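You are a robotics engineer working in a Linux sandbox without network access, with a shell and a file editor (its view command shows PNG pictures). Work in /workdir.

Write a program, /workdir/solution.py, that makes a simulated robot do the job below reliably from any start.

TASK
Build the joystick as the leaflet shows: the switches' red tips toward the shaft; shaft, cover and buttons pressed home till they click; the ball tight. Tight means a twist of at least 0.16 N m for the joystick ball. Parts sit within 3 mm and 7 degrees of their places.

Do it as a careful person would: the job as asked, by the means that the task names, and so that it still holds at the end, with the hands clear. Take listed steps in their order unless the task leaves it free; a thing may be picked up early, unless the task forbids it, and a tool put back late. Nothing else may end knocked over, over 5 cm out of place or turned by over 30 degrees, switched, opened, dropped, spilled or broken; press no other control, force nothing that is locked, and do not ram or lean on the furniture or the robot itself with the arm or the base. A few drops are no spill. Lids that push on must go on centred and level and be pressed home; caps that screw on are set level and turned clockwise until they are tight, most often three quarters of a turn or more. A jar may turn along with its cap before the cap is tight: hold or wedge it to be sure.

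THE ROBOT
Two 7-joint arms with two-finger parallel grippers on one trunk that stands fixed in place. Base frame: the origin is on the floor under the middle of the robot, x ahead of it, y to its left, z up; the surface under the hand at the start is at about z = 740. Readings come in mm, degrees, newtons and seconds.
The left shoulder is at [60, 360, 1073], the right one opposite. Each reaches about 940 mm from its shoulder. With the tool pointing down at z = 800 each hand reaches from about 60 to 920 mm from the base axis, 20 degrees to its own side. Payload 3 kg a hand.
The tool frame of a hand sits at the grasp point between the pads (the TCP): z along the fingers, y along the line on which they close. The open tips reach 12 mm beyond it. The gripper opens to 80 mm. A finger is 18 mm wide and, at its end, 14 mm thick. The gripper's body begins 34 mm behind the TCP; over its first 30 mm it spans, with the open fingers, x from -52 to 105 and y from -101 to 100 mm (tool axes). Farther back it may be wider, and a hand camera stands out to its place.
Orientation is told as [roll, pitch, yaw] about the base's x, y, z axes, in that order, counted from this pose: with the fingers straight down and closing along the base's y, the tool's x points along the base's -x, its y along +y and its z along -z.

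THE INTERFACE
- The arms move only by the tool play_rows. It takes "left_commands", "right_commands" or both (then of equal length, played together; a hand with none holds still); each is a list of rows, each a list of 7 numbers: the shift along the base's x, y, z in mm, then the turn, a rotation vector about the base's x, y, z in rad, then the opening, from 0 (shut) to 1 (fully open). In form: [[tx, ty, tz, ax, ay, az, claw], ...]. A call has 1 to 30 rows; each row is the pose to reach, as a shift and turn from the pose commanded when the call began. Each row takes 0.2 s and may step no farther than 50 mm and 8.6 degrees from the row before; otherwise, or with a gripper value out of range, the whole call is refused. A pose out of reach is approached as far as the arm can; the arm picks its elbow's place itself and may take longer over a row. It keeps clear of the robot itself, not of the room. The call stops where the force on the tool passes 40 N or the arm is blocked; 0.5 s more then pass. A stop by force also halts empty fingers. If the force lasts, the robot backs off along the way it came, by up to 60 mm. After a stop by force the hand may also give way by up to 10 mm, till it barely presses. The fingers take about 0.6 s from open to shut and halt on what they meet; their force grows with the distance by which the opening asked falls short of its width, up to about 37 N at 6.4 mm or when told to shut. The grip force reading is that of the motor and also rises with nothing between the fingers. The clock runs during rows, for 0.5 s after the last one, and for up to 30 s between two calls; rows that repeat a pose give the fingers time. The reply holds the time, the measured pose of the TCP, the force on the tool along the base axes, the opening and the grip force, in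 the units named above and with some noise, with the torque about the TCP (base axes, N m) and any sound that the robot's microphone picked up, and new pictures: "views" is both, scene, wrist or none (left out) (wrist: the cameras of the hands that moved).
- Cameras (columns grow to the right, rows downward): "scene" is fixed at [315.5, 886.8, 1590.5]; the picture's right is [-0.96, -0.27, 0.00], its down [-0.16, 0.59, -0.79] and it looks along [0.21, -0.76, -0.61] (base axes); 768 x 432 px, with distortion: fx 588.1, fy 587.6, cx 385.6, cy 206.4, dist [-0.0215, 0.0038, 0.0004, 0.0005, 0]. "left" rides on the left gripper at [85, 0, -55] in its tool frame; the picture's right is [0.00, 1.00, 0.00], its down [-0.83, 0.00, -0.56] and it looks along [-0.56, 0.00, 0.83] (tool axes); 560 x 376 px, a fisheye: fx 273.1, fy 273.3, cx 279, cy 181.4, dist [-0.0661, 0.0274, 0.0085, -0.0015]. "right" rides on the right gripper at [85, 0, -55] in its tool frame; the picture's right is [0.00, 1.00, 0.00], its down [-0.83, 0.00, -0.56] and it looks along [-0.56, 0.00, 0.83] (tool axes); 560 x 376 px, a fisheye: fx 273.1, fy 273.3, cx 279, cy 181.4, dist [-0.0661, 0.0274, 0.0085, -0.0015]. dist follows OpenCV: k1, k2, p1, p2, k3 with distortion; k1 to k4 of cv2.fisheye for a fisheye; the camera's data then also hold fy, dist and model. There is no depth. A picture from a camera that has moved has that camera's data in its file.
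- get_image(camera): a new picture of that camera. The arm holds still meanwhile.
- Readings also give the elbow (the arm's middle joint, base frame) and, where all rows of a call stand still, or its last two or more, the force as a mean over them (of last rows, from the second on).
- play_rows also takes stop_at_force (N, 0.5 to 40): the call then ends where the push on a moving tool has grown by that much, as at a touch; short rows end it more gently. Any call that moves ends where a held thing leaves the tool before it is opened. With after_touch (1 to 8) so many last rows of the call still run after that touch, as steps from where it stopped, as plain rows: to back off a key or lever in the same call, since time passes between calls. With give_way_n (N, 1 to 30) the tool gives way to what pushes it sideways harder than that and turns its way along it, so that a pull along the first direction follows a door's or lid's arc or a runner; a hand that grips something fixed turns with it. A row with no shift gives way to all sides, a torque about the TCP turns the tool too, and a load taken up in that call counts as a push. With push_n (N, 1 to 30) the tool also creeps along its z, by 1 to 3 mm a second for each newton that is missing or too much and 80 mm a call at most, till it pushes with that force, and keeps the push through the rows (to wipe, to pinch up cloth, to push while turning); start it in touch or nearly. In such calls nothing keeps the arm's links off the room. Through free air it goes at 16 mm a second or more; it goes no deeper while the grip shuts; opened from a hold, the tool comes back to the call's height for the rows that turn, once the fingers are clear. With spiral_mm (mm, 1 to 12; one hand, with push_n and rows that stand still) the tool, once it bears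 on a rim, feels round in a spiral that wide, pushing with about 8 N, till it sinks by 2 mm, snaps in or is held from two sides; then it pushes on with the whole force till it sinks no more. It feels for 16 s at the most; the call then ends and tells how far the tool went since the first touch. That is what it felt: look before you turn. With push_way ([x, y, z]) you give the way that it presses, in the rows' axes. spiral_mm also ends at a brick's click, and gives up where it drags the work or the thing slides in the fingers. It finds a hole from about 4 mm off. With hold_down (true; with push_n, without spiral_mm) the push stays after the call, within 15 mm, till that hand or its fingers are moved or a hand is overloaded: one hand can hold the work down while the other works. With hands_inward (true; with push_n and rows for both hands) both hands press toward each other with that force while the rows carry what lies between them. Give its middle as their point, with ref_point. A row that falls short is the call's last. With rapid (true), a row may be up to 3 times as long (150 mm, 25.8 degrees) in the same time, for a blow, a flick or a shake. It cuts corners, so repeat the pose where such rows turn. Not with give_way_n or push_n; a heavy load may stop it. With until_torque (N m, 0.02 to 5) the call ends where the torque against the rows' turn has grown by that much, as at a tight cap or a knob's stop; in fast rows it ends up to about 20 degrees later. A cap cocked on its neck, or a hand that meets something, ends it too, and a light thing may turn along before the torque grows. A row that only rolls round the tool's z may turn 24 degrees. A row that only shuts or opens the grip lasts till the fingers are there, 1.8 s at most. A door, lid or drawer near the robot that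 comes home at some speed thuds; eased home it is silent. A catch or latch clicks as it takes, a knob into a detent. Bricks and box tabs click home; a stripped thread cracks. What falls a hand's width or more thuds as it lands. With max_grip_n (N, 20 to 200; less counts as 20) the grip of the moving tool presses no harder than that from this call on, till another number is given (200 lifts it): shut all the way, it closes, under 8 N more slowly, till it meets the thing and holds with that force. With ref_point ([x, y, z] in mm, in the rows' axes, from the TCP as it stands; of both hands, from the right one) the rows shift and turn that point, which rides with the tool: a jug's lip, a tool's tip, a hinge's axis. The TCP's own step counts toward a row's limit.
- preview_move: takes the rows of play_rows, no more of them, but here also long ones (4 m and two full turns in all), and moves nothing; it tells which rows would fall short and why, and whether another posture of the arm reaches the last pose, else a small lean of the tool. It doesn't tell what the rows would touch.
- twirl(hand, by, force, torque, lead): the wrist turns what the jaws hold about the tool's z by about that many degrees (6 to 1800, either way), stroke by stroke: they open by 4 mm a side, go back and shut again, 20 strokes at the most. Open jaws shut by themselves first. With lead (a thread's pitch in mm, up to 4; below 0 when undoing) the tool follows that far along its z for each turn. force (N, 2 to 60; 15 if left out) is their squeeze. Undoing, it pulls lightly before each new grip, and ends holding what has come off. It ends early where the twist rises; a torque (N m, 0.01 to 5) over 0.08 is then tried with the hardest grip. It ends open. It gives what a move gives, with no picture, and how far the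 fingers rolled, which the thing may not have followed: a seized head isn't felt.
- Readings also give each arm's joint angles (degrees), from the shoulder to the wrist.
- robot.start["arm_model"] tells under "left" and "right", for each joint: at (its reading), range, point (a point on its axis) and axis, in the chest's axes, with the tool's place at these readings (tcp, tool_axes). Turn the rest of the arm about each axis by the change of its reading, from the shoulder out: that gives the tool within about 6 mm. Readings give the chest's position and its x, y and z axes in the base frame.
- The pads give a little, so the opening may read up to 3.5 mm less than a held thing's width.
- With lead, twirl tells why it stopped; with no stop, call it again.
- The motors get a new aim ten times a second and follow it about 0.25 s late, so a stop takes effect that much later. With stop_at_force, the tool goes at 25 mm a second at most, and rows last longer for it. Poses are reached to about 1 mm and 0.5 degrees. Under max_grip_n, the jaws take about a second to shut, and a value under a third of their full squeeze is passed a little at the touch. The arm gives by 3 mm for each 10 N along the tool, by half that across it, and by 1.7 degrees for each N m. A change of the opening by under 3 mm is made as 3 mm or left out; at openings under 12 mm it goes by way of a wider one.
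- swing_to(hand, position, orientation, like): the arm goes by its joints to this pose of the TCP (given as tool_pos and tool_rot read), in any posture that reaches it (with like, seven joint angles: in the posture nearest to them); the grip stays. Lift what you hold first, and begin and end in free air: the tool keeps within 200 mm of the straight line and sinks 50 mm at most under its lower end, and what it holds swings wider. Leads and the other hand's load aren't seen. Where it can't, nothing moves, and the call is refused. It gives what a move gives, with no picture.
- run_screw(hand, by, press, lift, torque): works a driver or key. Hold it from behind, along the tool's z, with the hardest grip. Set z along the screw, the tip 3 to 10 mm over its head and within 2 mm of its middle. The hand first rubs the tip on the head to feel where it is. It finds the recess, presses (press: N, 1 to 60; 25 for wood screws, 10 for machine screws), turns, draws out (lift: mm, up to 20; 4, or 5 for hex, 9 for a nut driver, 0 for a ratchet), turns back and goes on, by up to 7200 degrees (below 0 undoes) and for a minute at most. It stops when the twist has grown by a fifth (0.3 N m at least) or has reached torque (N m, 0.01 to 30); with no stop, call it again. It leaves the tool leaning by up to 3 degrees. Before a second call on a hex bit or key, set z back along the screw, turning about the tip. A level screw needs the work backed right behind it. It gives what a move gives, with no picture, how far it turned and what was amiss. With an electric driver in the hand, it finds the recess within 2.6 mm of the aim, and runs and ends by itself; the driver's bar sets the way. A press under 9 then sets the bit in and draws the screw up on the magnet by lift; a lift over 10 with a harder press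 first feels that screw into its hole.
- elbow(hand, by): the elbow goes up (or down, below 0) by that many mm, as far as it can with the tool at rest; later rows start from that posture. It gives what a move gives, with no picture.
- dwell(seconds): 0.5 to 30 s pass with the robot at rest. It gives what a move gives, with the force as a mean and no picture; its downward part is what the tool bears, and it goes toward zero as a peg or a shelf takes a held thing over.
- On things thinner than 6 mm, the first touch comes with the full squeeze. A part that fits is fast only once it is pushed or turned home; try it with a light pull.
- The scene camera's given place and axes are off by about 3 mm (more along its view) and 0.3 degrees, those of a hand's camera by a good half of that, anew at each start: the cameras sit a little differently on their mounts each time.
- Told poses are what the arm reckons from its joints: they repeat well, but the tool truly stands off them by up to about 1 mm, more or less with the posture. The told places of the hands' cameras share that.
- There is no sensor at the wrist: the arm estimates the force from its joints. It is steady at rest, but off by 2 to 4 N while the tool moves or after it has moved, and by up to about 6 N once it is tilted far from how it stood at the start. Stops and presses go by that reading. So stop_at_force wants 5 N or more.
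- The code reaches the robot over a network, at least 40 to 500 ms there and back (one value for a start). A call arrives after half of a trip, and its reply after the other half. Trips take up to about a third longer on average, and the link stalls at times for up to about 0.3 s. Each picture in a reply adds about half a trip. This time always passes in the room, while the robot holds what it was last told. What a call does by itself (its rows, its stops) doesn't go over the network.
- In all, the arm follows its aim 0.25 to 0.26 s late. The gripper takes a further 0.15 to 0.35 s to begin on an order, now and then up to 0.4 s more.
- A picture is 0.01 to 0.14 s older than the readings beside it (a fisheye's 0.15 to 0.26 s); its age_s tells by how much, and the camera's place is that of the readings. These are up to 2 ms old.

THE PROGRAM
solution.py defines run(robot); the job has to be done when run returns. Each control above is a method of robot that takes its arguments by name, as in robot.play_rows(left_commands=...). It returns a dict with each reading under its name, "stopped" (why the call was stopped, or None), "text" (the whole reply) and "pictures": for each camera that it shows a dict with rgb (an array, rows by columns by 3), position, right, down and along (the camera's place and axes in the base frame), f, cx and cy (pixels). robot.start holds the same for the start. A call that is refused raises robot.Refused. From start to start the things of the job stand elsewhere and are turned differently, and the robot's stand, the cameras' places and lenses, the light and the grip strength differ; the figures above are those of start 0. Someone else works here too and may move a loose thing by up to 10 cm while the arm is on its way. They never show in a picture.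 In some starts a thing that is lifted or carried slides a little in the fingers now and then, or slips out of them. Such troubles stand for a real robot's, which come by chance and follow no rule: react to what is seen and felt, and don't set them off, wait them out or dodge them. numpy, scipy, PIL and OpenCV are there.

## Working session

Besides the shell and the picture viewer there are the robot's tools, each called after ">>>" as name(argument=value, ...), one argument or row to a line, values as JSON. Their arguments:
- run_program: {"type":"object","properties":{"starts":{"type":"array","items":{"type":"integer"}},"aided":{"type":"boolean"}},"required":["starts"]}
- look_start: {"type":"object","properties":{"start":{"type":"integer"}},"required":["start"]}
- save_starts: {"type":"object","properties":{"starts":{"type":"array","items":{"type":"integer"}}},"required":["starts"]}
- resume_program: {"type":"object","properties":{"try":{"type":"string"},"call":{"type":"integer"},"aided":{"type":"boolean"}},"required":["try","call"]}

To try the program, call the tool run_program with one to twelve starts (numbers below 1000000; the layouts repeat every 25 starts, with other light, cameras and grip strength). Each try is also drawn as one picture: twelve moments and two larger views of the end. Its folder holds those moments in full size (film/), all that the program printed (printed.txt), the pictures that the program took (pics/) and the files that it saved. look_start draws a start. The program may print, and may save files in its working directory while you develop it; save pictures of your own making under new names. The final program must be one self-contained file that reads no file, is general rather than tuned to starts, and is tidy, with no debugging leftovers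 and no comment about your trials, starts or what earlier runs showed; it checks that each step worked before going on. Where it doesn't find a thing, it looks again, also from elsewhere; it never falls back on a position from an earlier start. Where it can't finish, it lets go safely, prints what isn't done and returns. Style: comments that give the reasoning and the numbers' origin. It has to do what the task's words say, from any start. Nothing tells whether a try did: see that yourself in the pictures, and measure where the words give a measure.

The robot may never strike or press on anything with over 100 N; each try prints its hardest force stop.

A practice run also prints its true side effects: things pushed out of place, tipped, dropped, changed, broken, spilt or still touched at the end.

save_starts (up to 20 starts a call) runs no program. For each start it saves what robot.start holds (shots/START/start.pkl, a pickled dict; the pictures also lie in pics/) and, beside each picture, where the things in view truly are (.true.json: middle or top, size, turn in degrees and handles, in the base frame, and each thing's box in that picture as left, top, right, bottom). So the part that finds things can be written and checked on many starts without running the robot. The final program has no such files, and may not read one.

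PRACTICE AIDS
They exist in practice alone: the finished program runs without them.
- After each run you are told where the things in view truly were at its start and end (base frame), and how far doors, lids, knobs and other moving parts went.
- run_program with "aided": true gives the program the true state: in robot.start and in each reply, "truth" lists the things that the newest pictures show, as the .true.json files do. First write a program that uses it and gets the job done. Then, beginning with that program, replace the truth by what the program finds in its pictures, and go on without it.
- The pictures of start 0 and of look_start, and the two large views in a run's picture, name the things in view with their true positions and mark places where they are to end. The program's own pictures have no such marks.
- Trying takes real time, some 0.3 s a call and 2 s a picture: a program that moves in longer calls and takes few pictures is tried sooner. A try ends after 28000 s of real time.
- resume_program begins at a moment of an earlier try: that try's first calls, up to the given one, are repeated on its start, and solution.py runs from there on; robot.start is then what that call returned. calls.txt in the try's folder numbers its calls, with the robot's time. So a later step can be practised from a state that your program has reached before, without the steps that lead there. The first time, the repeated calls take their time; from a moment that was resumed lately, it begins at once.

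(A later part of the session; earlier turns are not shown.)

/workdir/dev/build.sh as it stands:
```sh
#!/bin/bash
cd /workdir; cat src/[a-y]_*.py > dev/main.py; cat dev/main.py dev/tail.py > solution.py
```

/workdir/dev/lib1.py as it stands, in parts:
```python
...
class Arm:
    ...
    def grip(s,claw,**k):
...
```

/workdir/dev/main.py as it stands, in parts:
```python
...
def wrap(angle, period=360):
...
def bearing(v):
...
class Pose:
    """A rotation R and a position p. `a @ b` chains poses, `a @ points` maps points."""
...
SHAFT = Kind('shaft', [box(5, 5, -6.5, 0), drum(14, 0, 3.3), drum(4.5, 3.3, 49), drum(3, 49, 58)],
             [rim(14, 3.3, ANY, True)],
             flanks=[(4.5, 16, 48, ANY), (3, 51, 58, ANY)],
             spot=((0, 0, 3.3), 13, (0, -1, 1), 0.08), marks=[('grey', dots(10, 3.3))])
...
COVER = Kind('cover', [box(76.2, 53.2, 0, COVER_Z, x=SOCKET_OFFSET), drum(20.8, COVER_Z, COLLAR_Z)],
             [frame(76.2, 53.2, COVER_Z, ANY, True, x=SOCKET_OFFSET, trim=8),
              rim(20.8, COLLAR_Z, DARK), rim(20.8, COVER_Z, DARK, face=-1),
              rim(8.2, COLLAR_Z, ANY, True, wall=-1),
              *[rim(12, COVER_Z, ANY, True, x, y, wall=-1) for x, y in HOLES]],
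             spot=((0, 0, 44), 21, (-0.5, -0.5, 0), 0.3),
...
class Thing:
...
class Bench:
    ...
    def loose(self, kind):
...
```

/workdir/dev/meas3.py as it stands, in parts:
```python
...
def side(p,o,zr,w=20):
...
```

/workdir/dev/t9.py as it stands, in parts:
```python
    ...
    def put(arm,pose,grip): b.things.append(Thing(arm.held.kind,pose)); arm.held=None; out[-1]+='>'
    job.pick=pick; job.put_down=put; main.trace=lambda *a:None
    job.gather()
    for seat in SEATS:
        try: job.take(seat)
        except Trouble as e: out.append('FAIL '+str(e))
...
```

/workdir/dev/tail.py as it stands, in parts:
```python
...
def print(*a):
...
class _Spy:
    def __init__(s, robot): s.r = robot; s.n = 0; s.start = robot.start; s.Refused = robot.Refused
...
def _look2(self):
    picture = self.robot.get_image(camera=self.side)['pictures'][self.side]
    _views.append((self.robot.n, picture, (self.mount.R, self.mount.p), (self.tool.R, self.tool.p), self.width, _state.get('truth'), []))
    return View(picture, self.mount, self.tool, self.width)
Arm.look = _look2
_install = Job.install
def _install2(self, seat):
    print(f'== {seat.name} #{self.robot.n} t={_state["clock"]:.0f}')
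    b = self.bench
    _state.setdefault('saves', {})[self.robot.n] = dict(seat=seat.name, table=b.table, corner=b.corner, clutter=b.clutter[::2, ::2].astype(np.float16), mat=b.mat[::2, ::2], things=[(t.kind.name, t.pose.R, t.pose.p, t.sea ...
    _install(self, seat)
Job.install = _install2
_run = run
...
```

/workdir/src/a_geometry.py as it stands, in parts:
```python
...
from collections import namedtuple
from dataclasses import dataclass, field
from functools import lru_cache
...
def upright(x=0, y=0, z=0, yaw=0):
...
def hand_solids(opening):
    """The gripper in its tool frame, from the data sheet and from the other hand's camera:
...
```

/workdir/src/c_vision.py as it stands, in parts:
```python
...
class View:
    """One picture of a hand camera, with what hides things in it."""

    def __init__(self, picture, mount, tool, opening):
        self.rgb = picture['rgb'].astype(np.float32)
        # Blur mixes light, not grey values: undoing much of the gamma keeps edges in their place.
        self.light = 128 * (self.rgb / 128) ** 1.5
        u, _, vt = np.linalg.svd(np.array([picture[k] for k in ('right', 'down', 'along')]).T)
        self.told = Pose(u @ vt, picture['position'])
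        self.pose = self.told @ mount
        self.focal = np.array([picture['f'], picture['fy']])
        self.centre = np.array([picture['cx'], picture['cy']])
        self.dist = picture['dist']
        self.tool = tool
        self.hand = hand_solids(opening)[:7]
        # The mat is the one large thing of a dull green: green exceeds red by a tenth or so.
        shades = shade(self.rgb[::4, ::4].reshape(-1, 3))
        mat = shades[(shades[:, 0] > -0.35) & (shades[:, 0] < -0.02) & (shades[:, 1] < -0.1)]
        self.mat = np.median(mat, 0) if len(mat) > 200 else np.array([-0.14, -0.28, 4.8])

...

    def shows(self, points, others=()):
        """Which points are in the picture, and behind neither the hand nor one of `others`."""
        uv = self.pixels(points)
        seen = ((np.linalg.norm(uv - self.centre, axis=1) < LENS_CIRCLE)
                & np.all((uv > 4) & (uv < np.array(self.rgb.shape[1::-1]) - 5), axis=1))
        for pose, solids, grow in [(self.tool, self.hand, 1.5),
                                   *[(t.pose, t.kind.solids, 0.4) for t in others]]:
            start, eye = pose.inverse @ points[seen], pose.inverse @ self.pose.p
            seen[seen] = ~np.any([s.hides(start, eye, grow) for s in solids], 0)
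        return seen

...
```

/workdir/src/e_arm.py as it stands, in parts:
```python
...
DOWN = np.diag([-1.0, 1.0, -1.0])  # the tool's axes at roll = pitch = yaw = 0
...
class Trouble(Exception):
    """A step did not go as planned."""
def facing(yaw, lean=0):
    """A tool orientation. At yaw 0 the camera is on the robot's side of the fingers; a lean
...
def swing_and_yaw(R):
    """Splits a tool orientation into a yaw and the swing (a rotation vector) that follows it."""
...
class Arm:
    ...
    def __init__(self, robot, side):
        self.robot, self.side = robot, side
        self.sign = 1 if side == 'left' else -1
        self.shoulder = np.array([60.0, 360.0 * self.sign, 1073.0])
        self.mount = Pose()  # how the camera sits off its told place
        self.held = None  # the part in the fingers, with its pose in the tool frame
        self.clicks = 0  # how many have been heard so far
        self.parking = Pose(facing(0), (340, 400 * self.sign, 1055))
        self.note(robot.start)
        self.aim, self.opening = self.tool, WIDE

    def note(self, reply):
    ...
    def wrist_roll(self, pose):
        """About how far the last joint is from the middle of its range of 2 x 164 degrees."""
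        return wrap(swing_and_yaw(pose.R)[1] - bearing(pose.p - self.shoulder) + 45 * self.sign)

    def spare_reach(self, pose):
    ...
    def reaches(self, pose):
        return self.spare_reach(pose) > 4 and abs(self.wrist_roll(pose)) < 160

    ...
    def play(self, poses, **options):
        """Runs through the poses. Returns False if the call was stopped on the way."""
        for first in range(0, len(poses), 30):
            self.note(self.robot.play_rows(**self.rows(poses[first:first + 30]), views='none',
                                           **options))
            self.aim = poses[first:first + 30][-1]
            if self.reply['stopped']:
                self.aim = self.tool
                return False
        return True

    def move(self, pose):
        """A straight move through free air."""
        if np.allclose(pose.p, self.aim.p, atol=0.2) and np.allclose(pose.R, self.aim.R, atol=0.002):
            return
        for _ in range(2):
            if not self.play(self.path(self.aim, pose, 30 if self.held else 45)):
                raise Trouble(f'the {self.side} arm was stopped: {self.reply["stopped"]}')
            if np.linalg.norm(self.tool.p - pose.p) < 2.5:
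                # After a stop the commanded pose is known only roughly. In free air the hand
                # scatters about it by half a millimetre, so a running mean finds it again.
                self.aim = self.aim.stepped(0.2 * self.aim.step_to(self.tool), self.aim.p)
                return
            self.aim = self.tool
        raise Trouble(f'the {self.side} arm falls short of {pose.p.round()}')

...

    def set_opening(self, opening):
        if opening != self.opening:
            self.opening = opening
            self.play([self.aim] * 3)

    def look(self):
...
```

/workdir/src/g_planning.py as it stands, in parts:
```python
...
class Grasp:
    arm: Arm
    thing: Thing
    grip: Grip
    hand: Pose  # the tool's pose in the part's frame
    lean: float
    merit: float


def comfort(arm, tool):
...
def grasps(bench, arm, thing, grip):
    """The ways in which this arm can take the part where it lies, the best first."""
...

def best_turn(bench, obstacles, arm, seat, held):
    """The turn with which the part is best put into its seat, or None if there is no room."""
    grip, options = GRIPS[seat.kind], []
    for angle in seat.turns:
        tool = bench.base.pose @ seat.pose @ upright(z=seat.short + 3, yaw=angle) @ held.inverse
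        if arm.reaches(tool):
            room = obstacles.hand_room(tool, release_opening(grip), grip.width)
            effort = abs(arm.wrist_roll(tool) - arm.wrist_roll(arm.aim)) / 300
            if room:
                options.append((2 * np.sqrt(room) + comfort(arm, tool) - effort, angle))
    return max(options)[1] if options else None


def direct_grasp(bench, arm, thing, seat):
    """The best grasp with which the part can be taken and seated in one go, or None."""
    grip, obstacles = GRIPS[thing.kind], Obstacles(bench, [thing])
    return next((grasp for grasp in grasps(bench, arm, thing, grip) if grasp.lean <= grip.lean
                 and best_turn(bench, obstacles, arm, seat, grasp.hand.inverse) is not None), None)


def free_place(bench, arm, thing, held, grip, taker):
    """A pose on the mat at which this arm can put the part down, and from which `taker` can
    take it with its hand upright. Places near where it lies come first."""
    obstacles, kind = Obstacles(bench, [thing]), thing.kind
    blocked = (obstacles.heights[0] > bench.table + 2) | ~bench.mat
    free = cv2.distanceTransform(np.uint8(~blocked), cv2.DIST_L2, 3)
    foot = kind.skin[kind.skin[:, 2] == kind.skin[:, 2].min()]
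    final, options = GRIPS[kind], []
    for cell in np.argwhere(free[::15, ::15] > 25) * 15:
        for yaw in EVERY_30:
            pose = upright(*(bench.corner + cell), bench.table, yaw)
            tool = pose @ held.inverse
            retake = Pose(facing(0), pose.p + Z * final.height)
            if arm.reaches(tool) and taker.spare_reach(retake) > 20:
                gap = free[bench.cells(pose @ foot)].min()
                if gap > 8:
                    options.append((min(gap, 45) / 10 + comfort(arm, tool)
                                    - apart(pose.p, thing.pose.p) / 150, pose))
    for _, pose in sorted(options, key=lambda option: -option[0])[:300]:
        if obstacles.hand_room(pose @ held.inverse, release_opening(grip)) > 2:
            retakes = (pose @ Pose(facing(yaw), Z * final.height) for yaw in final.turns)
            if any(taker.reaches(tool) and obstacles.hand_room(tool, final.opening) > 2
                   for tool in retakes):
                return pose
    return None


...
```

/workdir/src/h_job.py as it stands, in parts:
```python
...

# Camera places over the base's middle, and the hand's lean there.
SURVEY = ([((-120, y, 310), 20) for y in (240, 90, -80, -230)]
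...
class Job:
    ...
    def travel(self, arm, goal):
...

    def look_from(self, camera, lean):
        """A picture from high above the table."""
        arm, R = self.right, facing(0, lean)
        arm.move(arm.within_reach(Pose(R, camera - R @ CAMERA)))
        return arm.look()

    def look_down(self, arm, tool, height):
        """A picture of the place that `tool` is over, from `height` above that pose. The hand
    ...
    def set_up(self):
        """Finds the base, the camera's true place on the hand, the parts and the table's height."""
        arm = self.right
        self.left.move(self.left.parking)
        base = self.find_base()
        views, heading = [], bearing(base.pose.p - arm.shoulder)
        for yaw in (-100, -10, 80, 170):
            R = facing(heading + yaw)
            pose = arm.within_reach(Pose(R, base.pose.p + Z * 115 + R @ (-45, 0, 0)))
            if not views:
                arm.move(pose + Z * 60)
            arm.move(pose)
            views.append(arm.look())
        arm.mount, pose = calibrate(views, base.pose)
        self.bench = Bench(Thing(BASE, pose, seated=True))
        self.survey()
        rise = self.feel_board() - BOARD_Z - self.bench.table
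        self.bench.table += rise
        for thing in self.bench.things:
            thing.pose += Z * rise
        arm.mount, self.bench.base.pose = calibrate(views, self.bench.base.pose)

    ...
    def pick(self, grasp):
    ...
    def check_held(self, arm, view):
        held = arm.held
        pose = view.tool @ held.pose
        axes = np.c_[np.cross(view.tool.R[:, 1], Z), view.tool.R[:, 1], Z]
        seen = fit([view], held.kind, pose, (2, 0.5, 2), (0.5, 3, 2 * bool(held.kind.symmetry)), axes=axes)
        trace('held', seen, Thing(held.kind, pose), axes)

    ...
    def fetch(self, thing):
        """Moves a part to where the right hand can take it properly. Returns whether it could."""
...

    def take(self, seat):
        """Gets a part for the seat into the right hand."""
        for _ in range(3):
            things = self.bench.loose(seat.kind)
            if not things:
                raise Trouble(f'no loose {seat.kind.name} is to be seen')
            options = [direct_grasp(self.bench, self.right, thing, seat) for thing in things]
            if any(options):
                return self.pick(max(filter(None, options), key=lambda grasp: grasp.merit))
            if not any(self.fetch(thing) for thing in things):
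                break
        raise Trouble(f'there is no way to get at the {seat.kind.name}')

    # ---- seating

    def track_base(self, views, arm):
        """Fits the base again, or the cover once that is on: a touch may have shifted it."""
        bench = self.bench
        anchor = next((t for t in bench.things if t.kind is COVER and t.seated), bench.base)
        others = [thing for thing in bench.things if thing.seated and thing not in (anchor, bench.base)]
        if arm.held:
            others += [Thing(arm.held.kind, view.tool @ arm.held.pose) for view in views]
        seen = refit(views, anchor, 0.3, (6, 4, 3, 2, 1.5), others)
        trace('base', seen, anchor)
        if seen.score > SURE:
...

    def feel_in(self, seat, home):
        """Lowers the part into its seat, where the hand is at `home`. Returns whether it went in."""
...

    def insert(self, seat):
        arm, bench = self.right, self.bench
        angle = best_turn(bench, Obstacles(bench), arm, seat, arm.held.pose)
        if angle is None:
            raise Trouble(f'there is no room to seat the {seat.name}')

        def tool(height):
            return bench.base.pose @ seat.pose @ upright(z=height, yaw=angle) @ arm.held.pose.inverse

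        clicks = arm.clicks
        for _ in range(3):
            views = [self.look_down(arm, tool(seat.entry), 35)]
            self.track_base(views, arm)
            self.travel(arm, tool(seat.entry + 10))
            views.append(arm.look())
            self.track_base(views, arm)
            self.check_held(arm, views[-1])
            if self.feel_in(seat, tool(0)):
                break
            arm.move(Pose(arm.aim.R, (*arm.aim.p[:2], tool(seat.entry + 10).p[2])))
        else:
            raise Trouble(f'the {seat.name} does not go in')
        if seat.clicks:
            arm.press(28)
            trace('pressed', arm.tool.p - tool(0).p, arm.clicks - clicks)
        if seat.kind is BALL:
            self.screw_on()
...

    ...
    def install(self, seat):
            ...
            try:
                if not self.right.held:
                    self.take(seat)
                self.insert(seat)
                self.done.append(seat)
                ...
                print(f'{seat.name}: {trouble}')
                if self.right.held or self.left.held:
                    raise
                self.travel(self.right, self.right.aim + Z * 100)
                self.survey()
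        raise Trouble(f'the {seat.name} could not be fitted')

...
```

```bash
cd /workdir && python - <<'E'
p='/workdir/src/e_arm.py'; s=open(p).read()
s=s.replace("""        return wrap(swing_and_yaw(pose.R)[1] - bearing(pose.p - self.shoulder) + 45 * self.sign)
""","""        return wrap(swing_and_yaw(pose.R)[1] - bearing(pose.p - self.shoulder) - self.mid_roll)
""")
s=s.replace("abs(self.wrist_roll(pose)) < 160","abs(self.wrist_roll(pose)) < 157")
s=s.replace("""        self.mount = Pose()""","""        self.mid_roll = -45 if side == 'left' else 37  # 45 by the arm model; 8 less when tucked in
        self.mount = Pose()""")
s=s.replace("""            if self.reply['stopped']:
                self.aim = self.tool
                return False
""","""            if self.reply['stopped']:
                if 'leant on' in self.reply['text']:
                    self.note(self.robot.elbow(hand=self.side, by=100))
                self.aim = self.tool
                return False
""")
s=s.replace("""    def set_opening(self""","""    def swing(self, pose, joints):
        \"\"\"Takes up the posture nearest to these joint angles.\"\"\"
        angles = Rotation.from_matrix(pose.R @ DOWN).as_euler('xyz', degrees=True)
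        self.note(self.robot.swing_to(hand=self.side, position=pose.p.tolist(),
                                      orientation=angles.tolist(), like=list(joints)))
        self.aim = self.tool if self.reply['stopped'] else pose

    def set_opening(self""")
open(p,'w').write(s)
p='/workdir/src/h_job.py'; s=open(p).read()
s=s.replace('''# Camera places''','''# The right elbow swings out by up to 130 mm as the hand turns, and drifts, and there is a wall on
# that side. So before each part the arm takes up a posture with its elbow tucked in. These joint
# angles come from the arm model.
REST, TUCKED = Pose(facing(45), (600, -250, 950)), (40, 10.5, -29, 125.5, 8, 45, -39)

# Camera places''')
s=s.replace('''    def look_from(self''','''    def tuck_elbow(self):
        self.travel(self.right, REST)
        self.right.swing(REST, TUCKED)

    def look_from(self''')
s=s.replace('''        self.left.move(self.left.parking)
''','''        self.left.move(self.left.parking)
        arm.move(REST)
        arm.swing(REST, TUCKED)
''')
s=s.replace('''                if not self.right.held:
                    self.take(seat)''','''                if not self.right.held:
                    self.tuck_elbow()
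                    self.take(seat)''')
open(p,'w').write(s)
E
dev/build.sh
```

```text
(no output)
```

>>> run_program(
  starts=[0],
  aided=true,
)

```text
start 0: the program ran to its end; ended at 96 s after 46 calls; force stops 0; side effects: none; picture: runs/019_start0/film.png
truly, at the start (base frame, mm): micro switch middle [641.0, -324.0, 745.0], turned 133.0 degrees; micro switch middle [498.0, -168.0, 745.0], turned -47.0 degrees; micro switch middle [612.0, 77.0, 745.0], turned -50.0 degrees; micro switch middle [747.0, -156.0, 745.0], turned 49.0 degrees; centring bush middle [774.0, -78.0, 747.0], turned -137.0 degrees; dust washer middle [702.0, -324.0, 752.0], turned -108.0 degrees; shaft sleeve middle [535.0, -407.0, 746.0], turned 177.0 degrees; joystick shaft middle [721.0, -264.0, 777.0], turned -108.0 degrees; joystick cover middle [757.0, 111.0, 763.0], turned 81.0 degrees; fire button middle [605.0, 16.0, 754.0], turned -77.0 degrees; fire button middle [536.0, 125.0, 754.0], turned 123.0 degrees; joystick ball middle [562.0, 214.0, 756.0], turned 61.0 degrees; blue adapter middle [600.0, 275.0, 748.0], turned -98.0 degrees; parts block middle [712.0, -294.0, 745.0], turned -108.0 degrees; screw tin middle [695.0, 275.0, 750.0], turned -70.0 degrees; joystick base middle [630.0, -130.0, 750.0], turned -90.0 degrees
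truly, at the end (base frame, mm): micro switch middle [641.0, -324.0, 745.0], turned 133.0 degrees; micro switch middle [633.0, 3.0, 748.0], turned -83.0 degrees; micro switch middle [612.0, 77.0, 745.0], turned -50.0 degrees; micro switch middle [747.0, -156.0, 745.0], turned 49.0 degrees; centring bush middle [774.0, -78.0, 747.0], turned -137.0 degrees; dust washer middle [702.0, -324.0, 752.0], turned -108.0 degrees; shaft sleeve middle [535.0, -407.0, 746.0], turned 177.0 degrees; joystick shaft middle [721.0, -264.0, 777.0], turned -108.0 degrees; joystick cover middle [757.0, 111.0, 763.0], turned 81.0 degrees; fire button middle [605.0, 16.0, 754.0], turned -77.0 degrees; fire button middle [536.0, 125.0, 754.0], turned 123.0 degrees; joystick ball middle [562.0, 214.0, 756.0], turned 61.0 degrees; joystick base middle [630.0, -130.0, 750.0], turned -90.0 degrees; parts block middle [712.0, -294.0, 745.0], turned -108.0 degrees; leaflet middle [956.0, -91.0, 873.0], turned -96.0 degrees; white kit box inner wall middle [463.0, 460.0, 741.0], turned to 0.0 degrees (shut 90.0, open 0.0)
truly, parts that move: white kit box inner wall turns from 90 (shut) to 0 (open) degrees: 0 at the start, 0 to 0 on the way, 0 at the end; white kit box wall top turns from 90 (shut) to 0 (open) degrees: -0 at the start, -0 to -0 on the way, -0 at the end; white kit box right front ear turns from 90 (shut) to 0 (open) degrees: -0 at the start, -0 to -0 on the way, -0 at the end; white kit box front wall turns from 90 (shut) to 0 (open) degrees: -0 at the start, -0 to -0 on the way, -0 at the end; white kit box right side turns from 90 (shut) to 0 (open) degrees: 0 at the start, 0 to 0 on the way, 0 at the end
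Stopped: the right arm was stopped: stopped in row 8 (right hand): the held thing left the tool; the commanded pose is now the measured one. Not done: switch 1, switch 2, switch 3, switch 4, shaft, bush, cover, button 1, button 2, washer, sleeve, ball
clock 96 real 108 cpu 22
```

```bash
cd /workdir && cat runs/019_start0/log.txt | sed 's/\[0.0, 0.0, /[/' | grep -v again; grep -c . runs/019_start0/calls.log; grep -B1 swing_to runs/019_start0/calls.log | sed 's/.*E \[/[/' | cut -c1-80 | head -12; sed 's/.*E \[//' runs/019_start0/calls.log | awk -F, '{print $2}' | sort -n | head -3
```

```text
== switch 1 #32 t=75
 92 v14 held switch(497.7,-167.5,741.4 y-45.8 t0.9 s0.63) d [0.94, 0.1, 0.94] [-0.0, 1.1, 0.9]
   #46 play_rows stopped in row 8 (right hand): the held thing left the tool; the commanded pose is now the measured one
switch 1: the right arm was stopped: stopped in row 8 (right hand): the held thing left the tool; the commanded pose is now the measured one
Stopped: the right arm was stopped: stopped in row 8 (right hand): the held thing left the tool; the commanded pose is now the measured one. Not done: switch 1, switch 2, switch 3, switch 4, shaft, bush, cover, button 1, button 2, washer, sleeve, ball
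clock 96 real 108 cpu 22
31
[192.1, -341.1, 1371.0] [2.9, 9.6, 8.7, 125.7, -1.9, 44.8, -32.1] {} None []
[185.0, -305.1, 1370.0] [41.6, 11.0, -30.5, 125.6, 7.8, 45.0, -38.7] {'hand': 'r
--
[190.0, -333.8, 1371.0] [11.3, 9.4, 0.3, 125.9, -0.2, 44.6, -33.2] {} None []
[185.8, -304.9, 1369.0] [41.2, 11.1, -30.0, 125.4, 7.7, 45.5, -38.8] {'hand': 'r
 -347.1
 -341.1
 -333.8
```

```bash
cd /workdir && python - <<'E'
import re
for l in open('runs/019_start0/calls.log'):
    m=re.findall(r'\[[^\]]*\]',l); print(' '.join(l.split()[:4]),*[[round(x) for x in eval(m[i])] for i in (0,1,4,5)])
E
ls runs/019_start0/film; python dev/mont.py 2 0.9 runs/019_start0/film/1[01]*
```

```text
1 play_rows l 2.6 [340, 399, 1055] [0, 0, 0] [-135, 406, 1331] [7, -52, -14, 163, -12, 68, 3]
2 play_rows r 4.9 [599, -250, 950] [0, 0, 45] [192, -341, 1371] [3, 10, 9, 126, -2, 45, -32]
3 swing_to r 6.8 [600, -250, 950] [0, 0, 45] [185, -305, 1370] [42, 11, -30, 126, 8, 45, -39]
4 play_rows r 9.2 [552, -180, 1048] [0, 12, 0] [153, -318, 1383] [48, 4, -29, 116, 6, 72, 16]
6 play_rows r 12.7 [640, -150, 915] [0, 0, -76] [222, -228, 1324] [52, 27, -34, 112, 20, 47, 83]
7 play_rows r 14.2 [640, -150, 855] [0, 0, -76] [243, -212, 1299] [49, 33, -30, 112, 24, 41, 80]
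9 play_rows r 17.9 [672, -95, 855] [0, 0, 14] [279, -230, 1277] [35, 37, -13, 100, 11, 45, 3]
11 play_rows r 21.6 [618, -62, 855] [0, 0, 104] [271, -260, 1301] [24, 31, 4, 109, -3, 40, -74]
13 play_rows r 25.2 [585, -117, 855] [0, 0, -166] [262, -316, 1326] [4, 25, 20, 121, -14, 36, -160]
15 play_rows r 27.0 [584, -118, 939] [0, 0, -166] [218, -323, 1357] [1, 16, 24, 120, -9, 46, -163]
16 play_rows r 33.1 [572, 110, 970] [0, 20, 0] [278, -191, 1248] [37, 43, 4, 68, 10, 85, 37]
18 play_rows r 35.2 [571, -39, 970] [0, 20, 0] [242, -255, 1323] [31, 26, -2, 96, 11, 76, 25]
20 play_rows r 37.3 [571, -210, 969] [0, 20, 0] [214, -311, 1357] [21, 15, -7, 112, 7, 73, 11]
22 play_rows r 39.4 [570, -360, 969] [0, 20, 0] [205, -347, 1365] [13, 12, -13, 116, 3, 72, -2]
24 play_rows r 41.5 [694, -279, 962] [0, 2, 0] [256, -319, 1331] [16, 23, -10, 103, 5, 56, 4]
26 play_rows r 43.6 [693, -129, 962] [0, 2, 0] [267, -270, 1309] [26, 29, -7, 94, 5, 60, 17]
28 play_rows r 45.7 [693, 20, 962] [0, 2, 0] [291, -214, 1252] [34, 42, -4, 72, 4, 68, 29]
30 play_rows r 68.3 [693, 20, 962] [0, 2, 0] [291, -214, 1253] [34, 42, -4, 72, 4, 68, 29]
31 play_rows r 70.7 [630, -168, 792] [0, 0, 0] [289, -267, 1287] [24, 35, -5, 115, 6, 31, 15]
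32 play_rows r 75.3 [630, -168, 767] [0, 0, 0] [300, -263, 1272] [24, 38, -5, 114, 6, 29, 15]
33 play_rows r 76.3 [630, -168, 779] [0, 0, 0] [294, -265, 1280] [24, 36, -5, 114, 6, 30, 15]
34 play_rows r 78.6 [600, -250, 950] [0, 0, 45] [190, -334, 1371] [11, 9, 0, 126, 0, 45, -33]
35 swing_to r 80.3 [600, -250, 950] [0, 0, 45] [186, -305, 1369] [41, 11, -30, 125, 8, 46, -39]
36 play_rows r 82.6 [530, -139, 833] [0, 0, 43] [206, -244, 1341] [47, 21, -20, 133, 15, 28, -28]
38 play_rows r 84.5 [529, -139, 833] [0, 0, 43] [206, -244, 1341] [47, 21, -20, 133, 15, 28, -28]
39 play_rows r 86.2 [497, -168, 788] [0, 0, 43] [218, -239, 1332] [45, 23, -18, 140, 21, 19, -35]
41 play_rows r 87.3 [497, -168, 788] [0, 0, 43] [218, -239, 1332] [45, 23, -18, 140, 21, 19, -35]
42 play_rows r 90.0 [497, -168, 758] [0, 0, 43] [237, -229, 1314] [42, 28, -14, 138, 24, 16, -37]
43 play_rows r 91.7 [497, -168, 758] [0, 0, 43] [238, -231, 1314] [41, 28, -13, 138, 24, 16, -38]
45 play_rows r 93.5 [497, -168, 791] [0, 0, 43] [217, -243, 1335] [44, 22, -17, 140, 20, 19, -35]
46 play_rows r 96.0 [630, -87, 811] [0, 0, 90] [276, -228, 1279] [35, 36, -9, 108, 9, 36, -70]
00_0s.png
01_7s.png
02_13s.png
03_25s.png
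04_33s.png
05_39s.png
06_46s.png
07_68s.png
08_75s.png
09_90s.png
10_96s.png
11_96s.png
```

View /workdir/m.png

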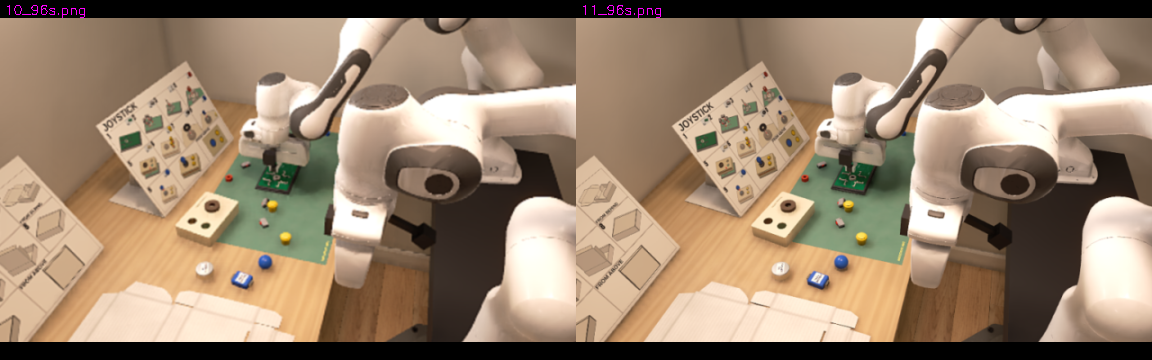

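```bash
cd /workdir && python - <<'E'
p='/workdir/src/h_job.py'; s=open(p).read()
i=s.index("    def take(self, seat):"); j=s.index("    # ---- seating")
s=s[:i]+'''    def choose_grasp(self, seat):
        """How the right hand is to take a part for the seat. It is fetched first if need be."""
        for _ in range(3):
            things = self.bench.loose(seat.kind)
            if not things:
                raise Trouble(f'no loose {seat.kind.name} is to be seen')
            options = [direct_grasp(self.bench, self.right, thing, seat) for thing in things]
            if any(options):
                return max(filter(None, options), key=lambda grasp: grasp.merit)
            if not any(self.fetch(thing) for thing in things):
                break
            self.tuck_elbow()
        raise Trouble(f'there is no way to get at the {seat.kind.name}')

'''+s[j:]
i=s.index("    def insert(self, seat):"); j=s.index("        if seat.clicks:\n")
s=s[:i]+'''    def insert(self, seat):
        arm, bench = self.right, self.bench
        grasp = self.choose_grasp(seat)

        def tool(height):
            held = arm.held.pose if arm.held else grasp.hand.inverse
            return bench.base.pose @ seat.pose @ upright(z=height, yaw=grasp.turn) @ held.inverse

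        # Seen from the posture in which the part will go in, the arm's own faults cancel out.
        views = [self.look_down(arm, tool(0), 60)]
        self.track_base(views, arm)
        self.pick(grasp)
        clicks = arm.clicks
        for _ in range(3):
            self.travel(arm, tool(seat.entry + 8))
            views.append(arm.look())
            self.track_base(views, arm)
            self.check_held(arm, views[-1])
            if self.feel_in(seat, tool(0)):
                break
            arm.move(Pose(arm.aim.R, (*arm.aim.p[:2], tool(seat.entry + 10).p[2])))
            views = [self.look_down(arm, tool(seat.entry), 35)]
            self.track_base(views, arm)
        else:
            raise Trouble(f'the {seat.name} does not go in')
'''+s[j:]
s=s.replace('''                if not self.right.held:
                    self.tuck_elbow()
                    self.take(seat)
                self.insert(seat)''','''                self.tuck_elbow()
                self.insert(seat)''')
s=s.replace('''                if self.right.held or self.left.held:
                    raise
                self.travel(self.right, self.right.aim + Z * 100)
''','''                for arm in (self.left, self.right):
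                    if arm.held and arm.width < 4:
                        arm.held = None
                    if arm.held:
                        raise
                    arm.move(arm.aim + Z * max(0, self.bench.table + 130 - arm.aim.p[2]))
                self.tuck_elbow()
''')
s=s.replace('''        if arm.held:
            others += [Thing(arm.held.kind, view.tool @ arm.held.pose) for view in views]
''','')
s=s.replace("self.track_base(views, arm)","self.track_base(views)").replace("def track_base(self, views, arm)","def track_base(self, views)")
open(p,'w').write(s)
p='/workdir/src/g_planning.py'; s=open(p).read()
s=s.replace('''    merit: float
''','''    merit: float
    turn: float = None  # with which the part then goes into its seat
''')
i=s.index("    return next((grasp for grasp in grasps(bench, arm, thing, grip)"); j=s.index("def free_place")
s=s[:i]+'''    for grasp in grasps(bench, arm, thing, grip):
        if grasp.lean <= grip.lean:
            grasp.turn = best_turn(bench, obstacles, arm, seat, grasp.hand.inverse, thing.pose @ grasp.hand)
            if grasp.turn is not None:
                return grasp
    return None


'''+s[j:]
s=s.replace("def best_turn(bench, obstacles, arm, seat, held):","def best_turn(bench, obstacles, arm, seat, held, start):").replace("arm.wrist_roll(arm.aim)) / 300","arm.wrist_roll(start)) / 300")
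open(p,'w').write(s)
p='/workdir/src/c_vision.py'; s=open(p).read()
s=s.replace("def __init__(self, picture, mount, tool, opening):","def __init__(self, picture, mount, tool, opening, held=None):")
s=s.replace('''        self.hand = hand_solids(opening)[:7]
''','''        self.hand = hand_solids(opening)[:7]
        self.held = [Thing(held.kind, tool @ held.pose)] if held else []
''')
s=s.replace("def shows(self, points, others=()):","def shows(self, points, others=None):")
s=s.replace('''        """Which points are in the picture, and behind neither the hand nor one of `others`."""
''','''        """Which points are in the picture, and behind neither the hand nor one of `others`."""
''')
s=s.replace("def shows(self, points, others=None):","def shows(self, points, others=()):").replace("for t in others]]:","for t in (*others, *self.held)]]:")
open(p,'w').write(s)
p='/workdir/src/e_arm.py'; s=open(p).read()
s=s.replace("return View(picture, self.mount, self.tool, self.width)","return View(picture, self.mount, self.tool, self.width, self.held)")
s=s.replace("30 if self.held else 45","20 if self.held else 45")
open(p,'w').write(s)
p='/workdir/src/h_job.py'; s=open(p).read()
s=s.replace('''        held = arm.held
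        pose = view.tool @ held.pose
''','''        held = arm.held
        pose = view.tool @ held.pose
        view = copy(view)
        view.held = []
''')
open(p,'w').write(s)
p='/workdir/src/a_geometry.py'; s=open(p).read()
s=s.replace("from dataclasses","from copy import copy\nfrom dataclasses")
open(p,'w').write(s)
p='/workdir/dev/tail.py'; s=open(p).read()
s=s.replace("return View(picture, self.mount, self.tool, self.width)","return View(picture, self.mount, self.tool, self.width, self.held)")
s=s.replace("    _install(self, seat)\n","""    try: _install(self, seat)
    except Trouble as e:
        print('SKIP', e)
        if self.right.held or self.left.held or seat.kind in (SHAFT, COVER): raise
""")
open(p,'w').write(s)
E
sed -i 's/for _ in range(3):\n            try/XX/' src/h_job.py; sed -i 's/try: job.take(seat)/try: pick(job.choose_grasp(seat))/; s/job.pick=pick;/job.pick=pick; job.tuck_elbow=lambda:0;/' dev/t9.py; dev/build.sh
```

```text
(no output)
```

>>> run_program(
  starts=[1],
  aided=true,
)

```text
start 1: the program ran to its end; ended at 206 s after 104 calls; force stops 0; side effects: stick switch is still touched; picture: runs/020_start1/film.png
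truly, at the start (base frame, mm): micro switch middle [497.0, -432.0, 745.0], turned -42.0 degrees; micro switch middle [754.0, -389.0, 745.0], turned 109.0 degrees; micro switch middle [547.0, -528.0, 745.0], turned -7.0 degrees; micro switch middle [458.0, -178.0, 745.0], turned 8.0 degrees; centring bush middle [450.0, -436.0, 747.0], turned -112.0 degrees; dust washer middle [634.0, -423.0, 752.0], turned -97.0 degrees; shaft sleeve middle [531.0, -270.0, 746.0], turned 155.0 degrees; joystick shaft middle [641.0, -360.0, 777.0], turned -97.0 degrees; joystick cover middle [724.0, -32.0, 763.0], turned 25.0 degrees; fire button middle [516.0, -72.0, 754.0], turned 101.0 degrees; fire button middle [584.0, 98.0, 754.0], turned -107.0 degrees; joystick ball middle [472.0, -302.0, 756.0], turned 70.0 degrees; joystick base middle [630.0, -230.0, 750.0], turned -90.0 degrees; blue adapter middle [600.0, 175.0, 748.0], turned -98.0 degrees; white kit box right front ear middle [510.0, 252.0, 741.0], turned to -0.0 degrees (shut 90.0, open 0.0); screw tin middle [695.0, 175.0, 750.0], turned -70.0 degrees
truly, at the end (base frame, mm): micro switch middle [497.0, -432.0, 745.0], turned -42.0 degrees; micro switch middle [626.0, -237.0, 760.0], turned 0.0 degrees; micro switch middle [547.0, -528.0, 745.0], turned -7.0 degrees; micro switch middle [609.0, -210.0, 797.0], turned 90.0 degrees; centring bush middle [450.0, -436.0, 747.0], turned -112.0 degrees; dust washer middle [634.0, -423.0, 752.0], turned -97.0 degrees; shaft sleeve middle [531.0, -270.0, 746.0], turned 155.0 degrees; joystick shaft middle [641.0, -360.0, 777.0], turned -97.0 degrees; joystick cover middle [724.0, -32.0, 763.0], turned 25.0 degrees; fire button middle [516.0, -72.0, 754.0], turned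 101.0 degrees; fire button middle [584.0, 98.0, 754.0], turned -107.0 degrees; joystick ball middle [472.0, -302.0, 756.0], turned 70.0 degrees; joystick base middle [626.0, -236.0, 750.0], turned -90.0 degrees; parts block middle [637.0, -392.0, 745.0], turned -97.0 degrees; white kit box inner wall middle [463.0, 360.0, 741.0], turned to 0.0 degrees (shut 90.0, open 0.0); leaflet middle [960.0, -272.0, 873.0], turned -83.0 degrees
truly, parts that move: white kit box right front ear turns from 90 (shut) to 0 (open) degrees: -0 at the start, -0 to -0 on the way, -0 at the end; white kit box inner wall turns from 90 (shut) to 0 (open) degrees: 0 at the start, 0 to 0 on the way, 0 at the end; white kit box wall top turns from 90 (shut) to 0 (open) degrees: -0 at the start, -0 to -0 on the way, -0 at the end; white kit box front wall turns from 90 (shut) to 0 (open) degrees: -0 at the start, -0 to -0 on the way, -0 at the end; white kit box left front ear turns from 90 (shut) to 0 (open) degrees: -0 at the start, -0 to -0 on the way, -0 at the end; white kit box right side turns from 90 (shut) to 0 (open) degrees: 0 at the start, 0 to 0 on the way, 0 at the end
Stopped: the switch 2 does not go in. Not done: switch 2, switch 3, switch 4, shaft, bush, cover, button 1, button 2, washer, sleeve, ball
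clock 205 real 253 cpu 27
```

```bash
cd /workdir && cat runs/020_start1/log.txt | sed 's/\[0.0, 0.0, /[/' | cut -c1-150
```

```text
== switch 1 #33 t=84
 94 v12 base base(630.3,-206.2,740.2 y-90.0 t0.0 s0.79) d [-0.07, -0.14, 0.0] [0.1]
 100 v13 again switch(756.1,-389.2,740.2 y109.7 t0.0 s0.94) d [-0.03, 1.2, 0.0] [-0.0]
 102 v14 again switch(756.1,-389.3,740.2 y109.6 t0.0 s0.68) d [-0.01, -0.04, 0.0] [-0.1]
 107 v15 held switch(756.6,-389.4,741.5 y109.1 t0.3 s0.79) d [0.46, 0.11, 1.32] [-0.0, -0.1, -0.4]
 114 v16 base base(630.4,-206.4,740.2 y-90.1 t0.0 s0.79) d [0.01, -0.28, 0.0] [-0.1]
 114 v16 held switch(630.8,-233.8,767.7 y-0.7 t0.3 s0.76) d [0.55, 0.24, 0.88] [-0.0, -0.3, -0.6]
 117 v16 gap [0.15, -0.07, -0.1]
 121 v17 base base(630.7,-205.9,740.2 y-90.0 t0.0 s0.83) d [0.29, 0.56, 0.0] [0.0]
 121 v17 seated switch(631.1,-233.0,755.2 y0.1 t0.0 s0.87) d [0.44, 0.08, 0.0] [0.1]
== switch 2 #56 t=121
 132 v18 base base(629.7,-206.0,740.2 y-90.0 t0.0 s0.82) d [-0.9, -0.16, 0.0] [0.1]
 138 v19 again switch(458.4,-179.2,740.2 y7.9 t0.0 s0.88) d [1.07, 1.61, 0.0] [-0.6]
 140 v20 again switch(458.3,-179.4,740.2 y7.9 t0.0 s0.82) d [-0.08, -0.11, 0.0] [0.0]
 144 v21 held switch(458.9,-178.6,741.3 y7.7 t1.1 s0.00) d [0.56, -0.09, 1.17] [0.0, -1.0, -0.2]
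 151 v22 base base(629.8,-206.1,740.2 y-90.1 t0.0 s0.71) d [-0.0, -0.01, 0.0] [-0.1]
 151 v22 held switch(657.2,-206.0,766.8 y89.8 t2.7 s0.69) d [-0.06, -0.04, -0.61] [-0.0, 2.6, -0.1]
 154 v22 gap [0.28, 0.08, 2.1]
 156 v22 gap [0.28, 0.08, 2.1]
   #76 play_rows stopped in row 3 (right hand): it sank and bears again, or is held from two sides; the commanded pose is now the measured one
 162 v22 gap [-0.62, -1.72, 2.3]
 166 v23 base base(629.1,-207.9,740.2 y-89.9 t0.0 s0.82) d [-0.56, -1.87, 0.0] [0.1]
 169 v24 base base(629.1,-208.0,740.2 y-90.0 t0.0 s0.73) d [-0.1, -0.05, 0.0] [-0.1]
 169 v24 held switch(655.9,-207.4,767.4 y90.1 t3.1 s0.57) d [-0.08, -0.02, 0.69] [0.0, -3.1, 0.0]
 173 v24 gap [-0.04, 0.36, 2.3]
 176 v24 gap [-0.04, 0.26, 2.2]
 178 v24 gap [-0.44, 0.26, 2.2]
   #89 play_rows stopped in row 3 (right hand): it sank and bears again, or is held from two sides; the commanded pose is now the measured one
 183 v24 gap [-0.64, -2.04, 2.1]
 187 v25 base base(628.4,-210.2,740.2 y-89.7 t0.0 s0.83) d [-0.55, -2.19, 0.0] [0.3]
 190 v26 base base(628.4,-210.1,740.2 y-89.9 t0.0 s0.72) d [-0.12, 0.09, 0.0] [-0.2]
 190 v26 held switch(655.3,-210.0,767.9 y91.0 t4.0 s0.48) d [-0.36, 0.18, 0.69] [-0.0, -4.0, 0.5]
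 194 v26 gap [0.08, 0.01, 2.0]
 195 v26 gap [0.08, -0.09, 2.1]
   #100 play_rows stopped in row 3 (right hand): it sank and bears again, or is held from two sides; the commanded pose is now the measured one
 202 v26 gap [-3.32, -2.39, 2.2]
 205 v27 base base(625.5,-212.3,740.2 y-89.5 t0.0 s0.78) d [-2.76, -2.19, 0.0] [0.3]
switch 2: the switch 2 does not go in
SKIP the switch 2 does not go in
Stopped: the switch 2 does not go in. Not done: switch 2, switch 3, switch 4, shaft, bush, cover, button 1, button 2, washer, sleeve, ball
clock 205 real 253 cpu 27
```

```bash
cd /workdir; ls; ls src dev runs; wc -l src/*.py; cat dev/build.sh
```

```text
dev
lay.py
m.png
m2.png
pics
runs
shots
solution.py
src
start0
dev:
bench.pkl
build.sh
cal0.pkl
cam.py
col.py
kin.py
lib0.py
lib1.py
main.py
meas.py
meas2.py
meas3.py
mont.py
show.py
stats.py
surv.pkl
t1.py
t2.py
t3.py
t4.py
t5.py
t6.py
t7.py
t8.py
t9.py
tail.py
tail_survey.py
util.py

runs:
002_start1
004_start20
005_start0
006_start0
007_start0
008_start0
009_start0
010_start0
011_start2
012_start1
012_start7
013_start10
013_start13
013_start14
013_start15
013_start20
013_start23
013_start3
013_start5
013_start7
013_start9
014_start0
015_start0
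016_start0
017_start0
018_start1
019_start0
020_start1

src:
a_geometry.py
b_parts.py
c_vision.py
d_finding.py
e_arm.py
f_bench.py
g_planning.py
h_job.py
  137 src/a_geometry.py
  199 src/b_parts.py
  238 src/c_vision.py
   88 src/d_finding.py
  142 src/e_arm.py
   97 src/f_bench.py
  182 src/g_planning.py
  334 src/h_job.py
 1417 total
#!/bin/bash
cd /workdir; cat src/[a-y]_*.py > dev/main.py; cat dev/main.py dev/tail.py > solution.py
```

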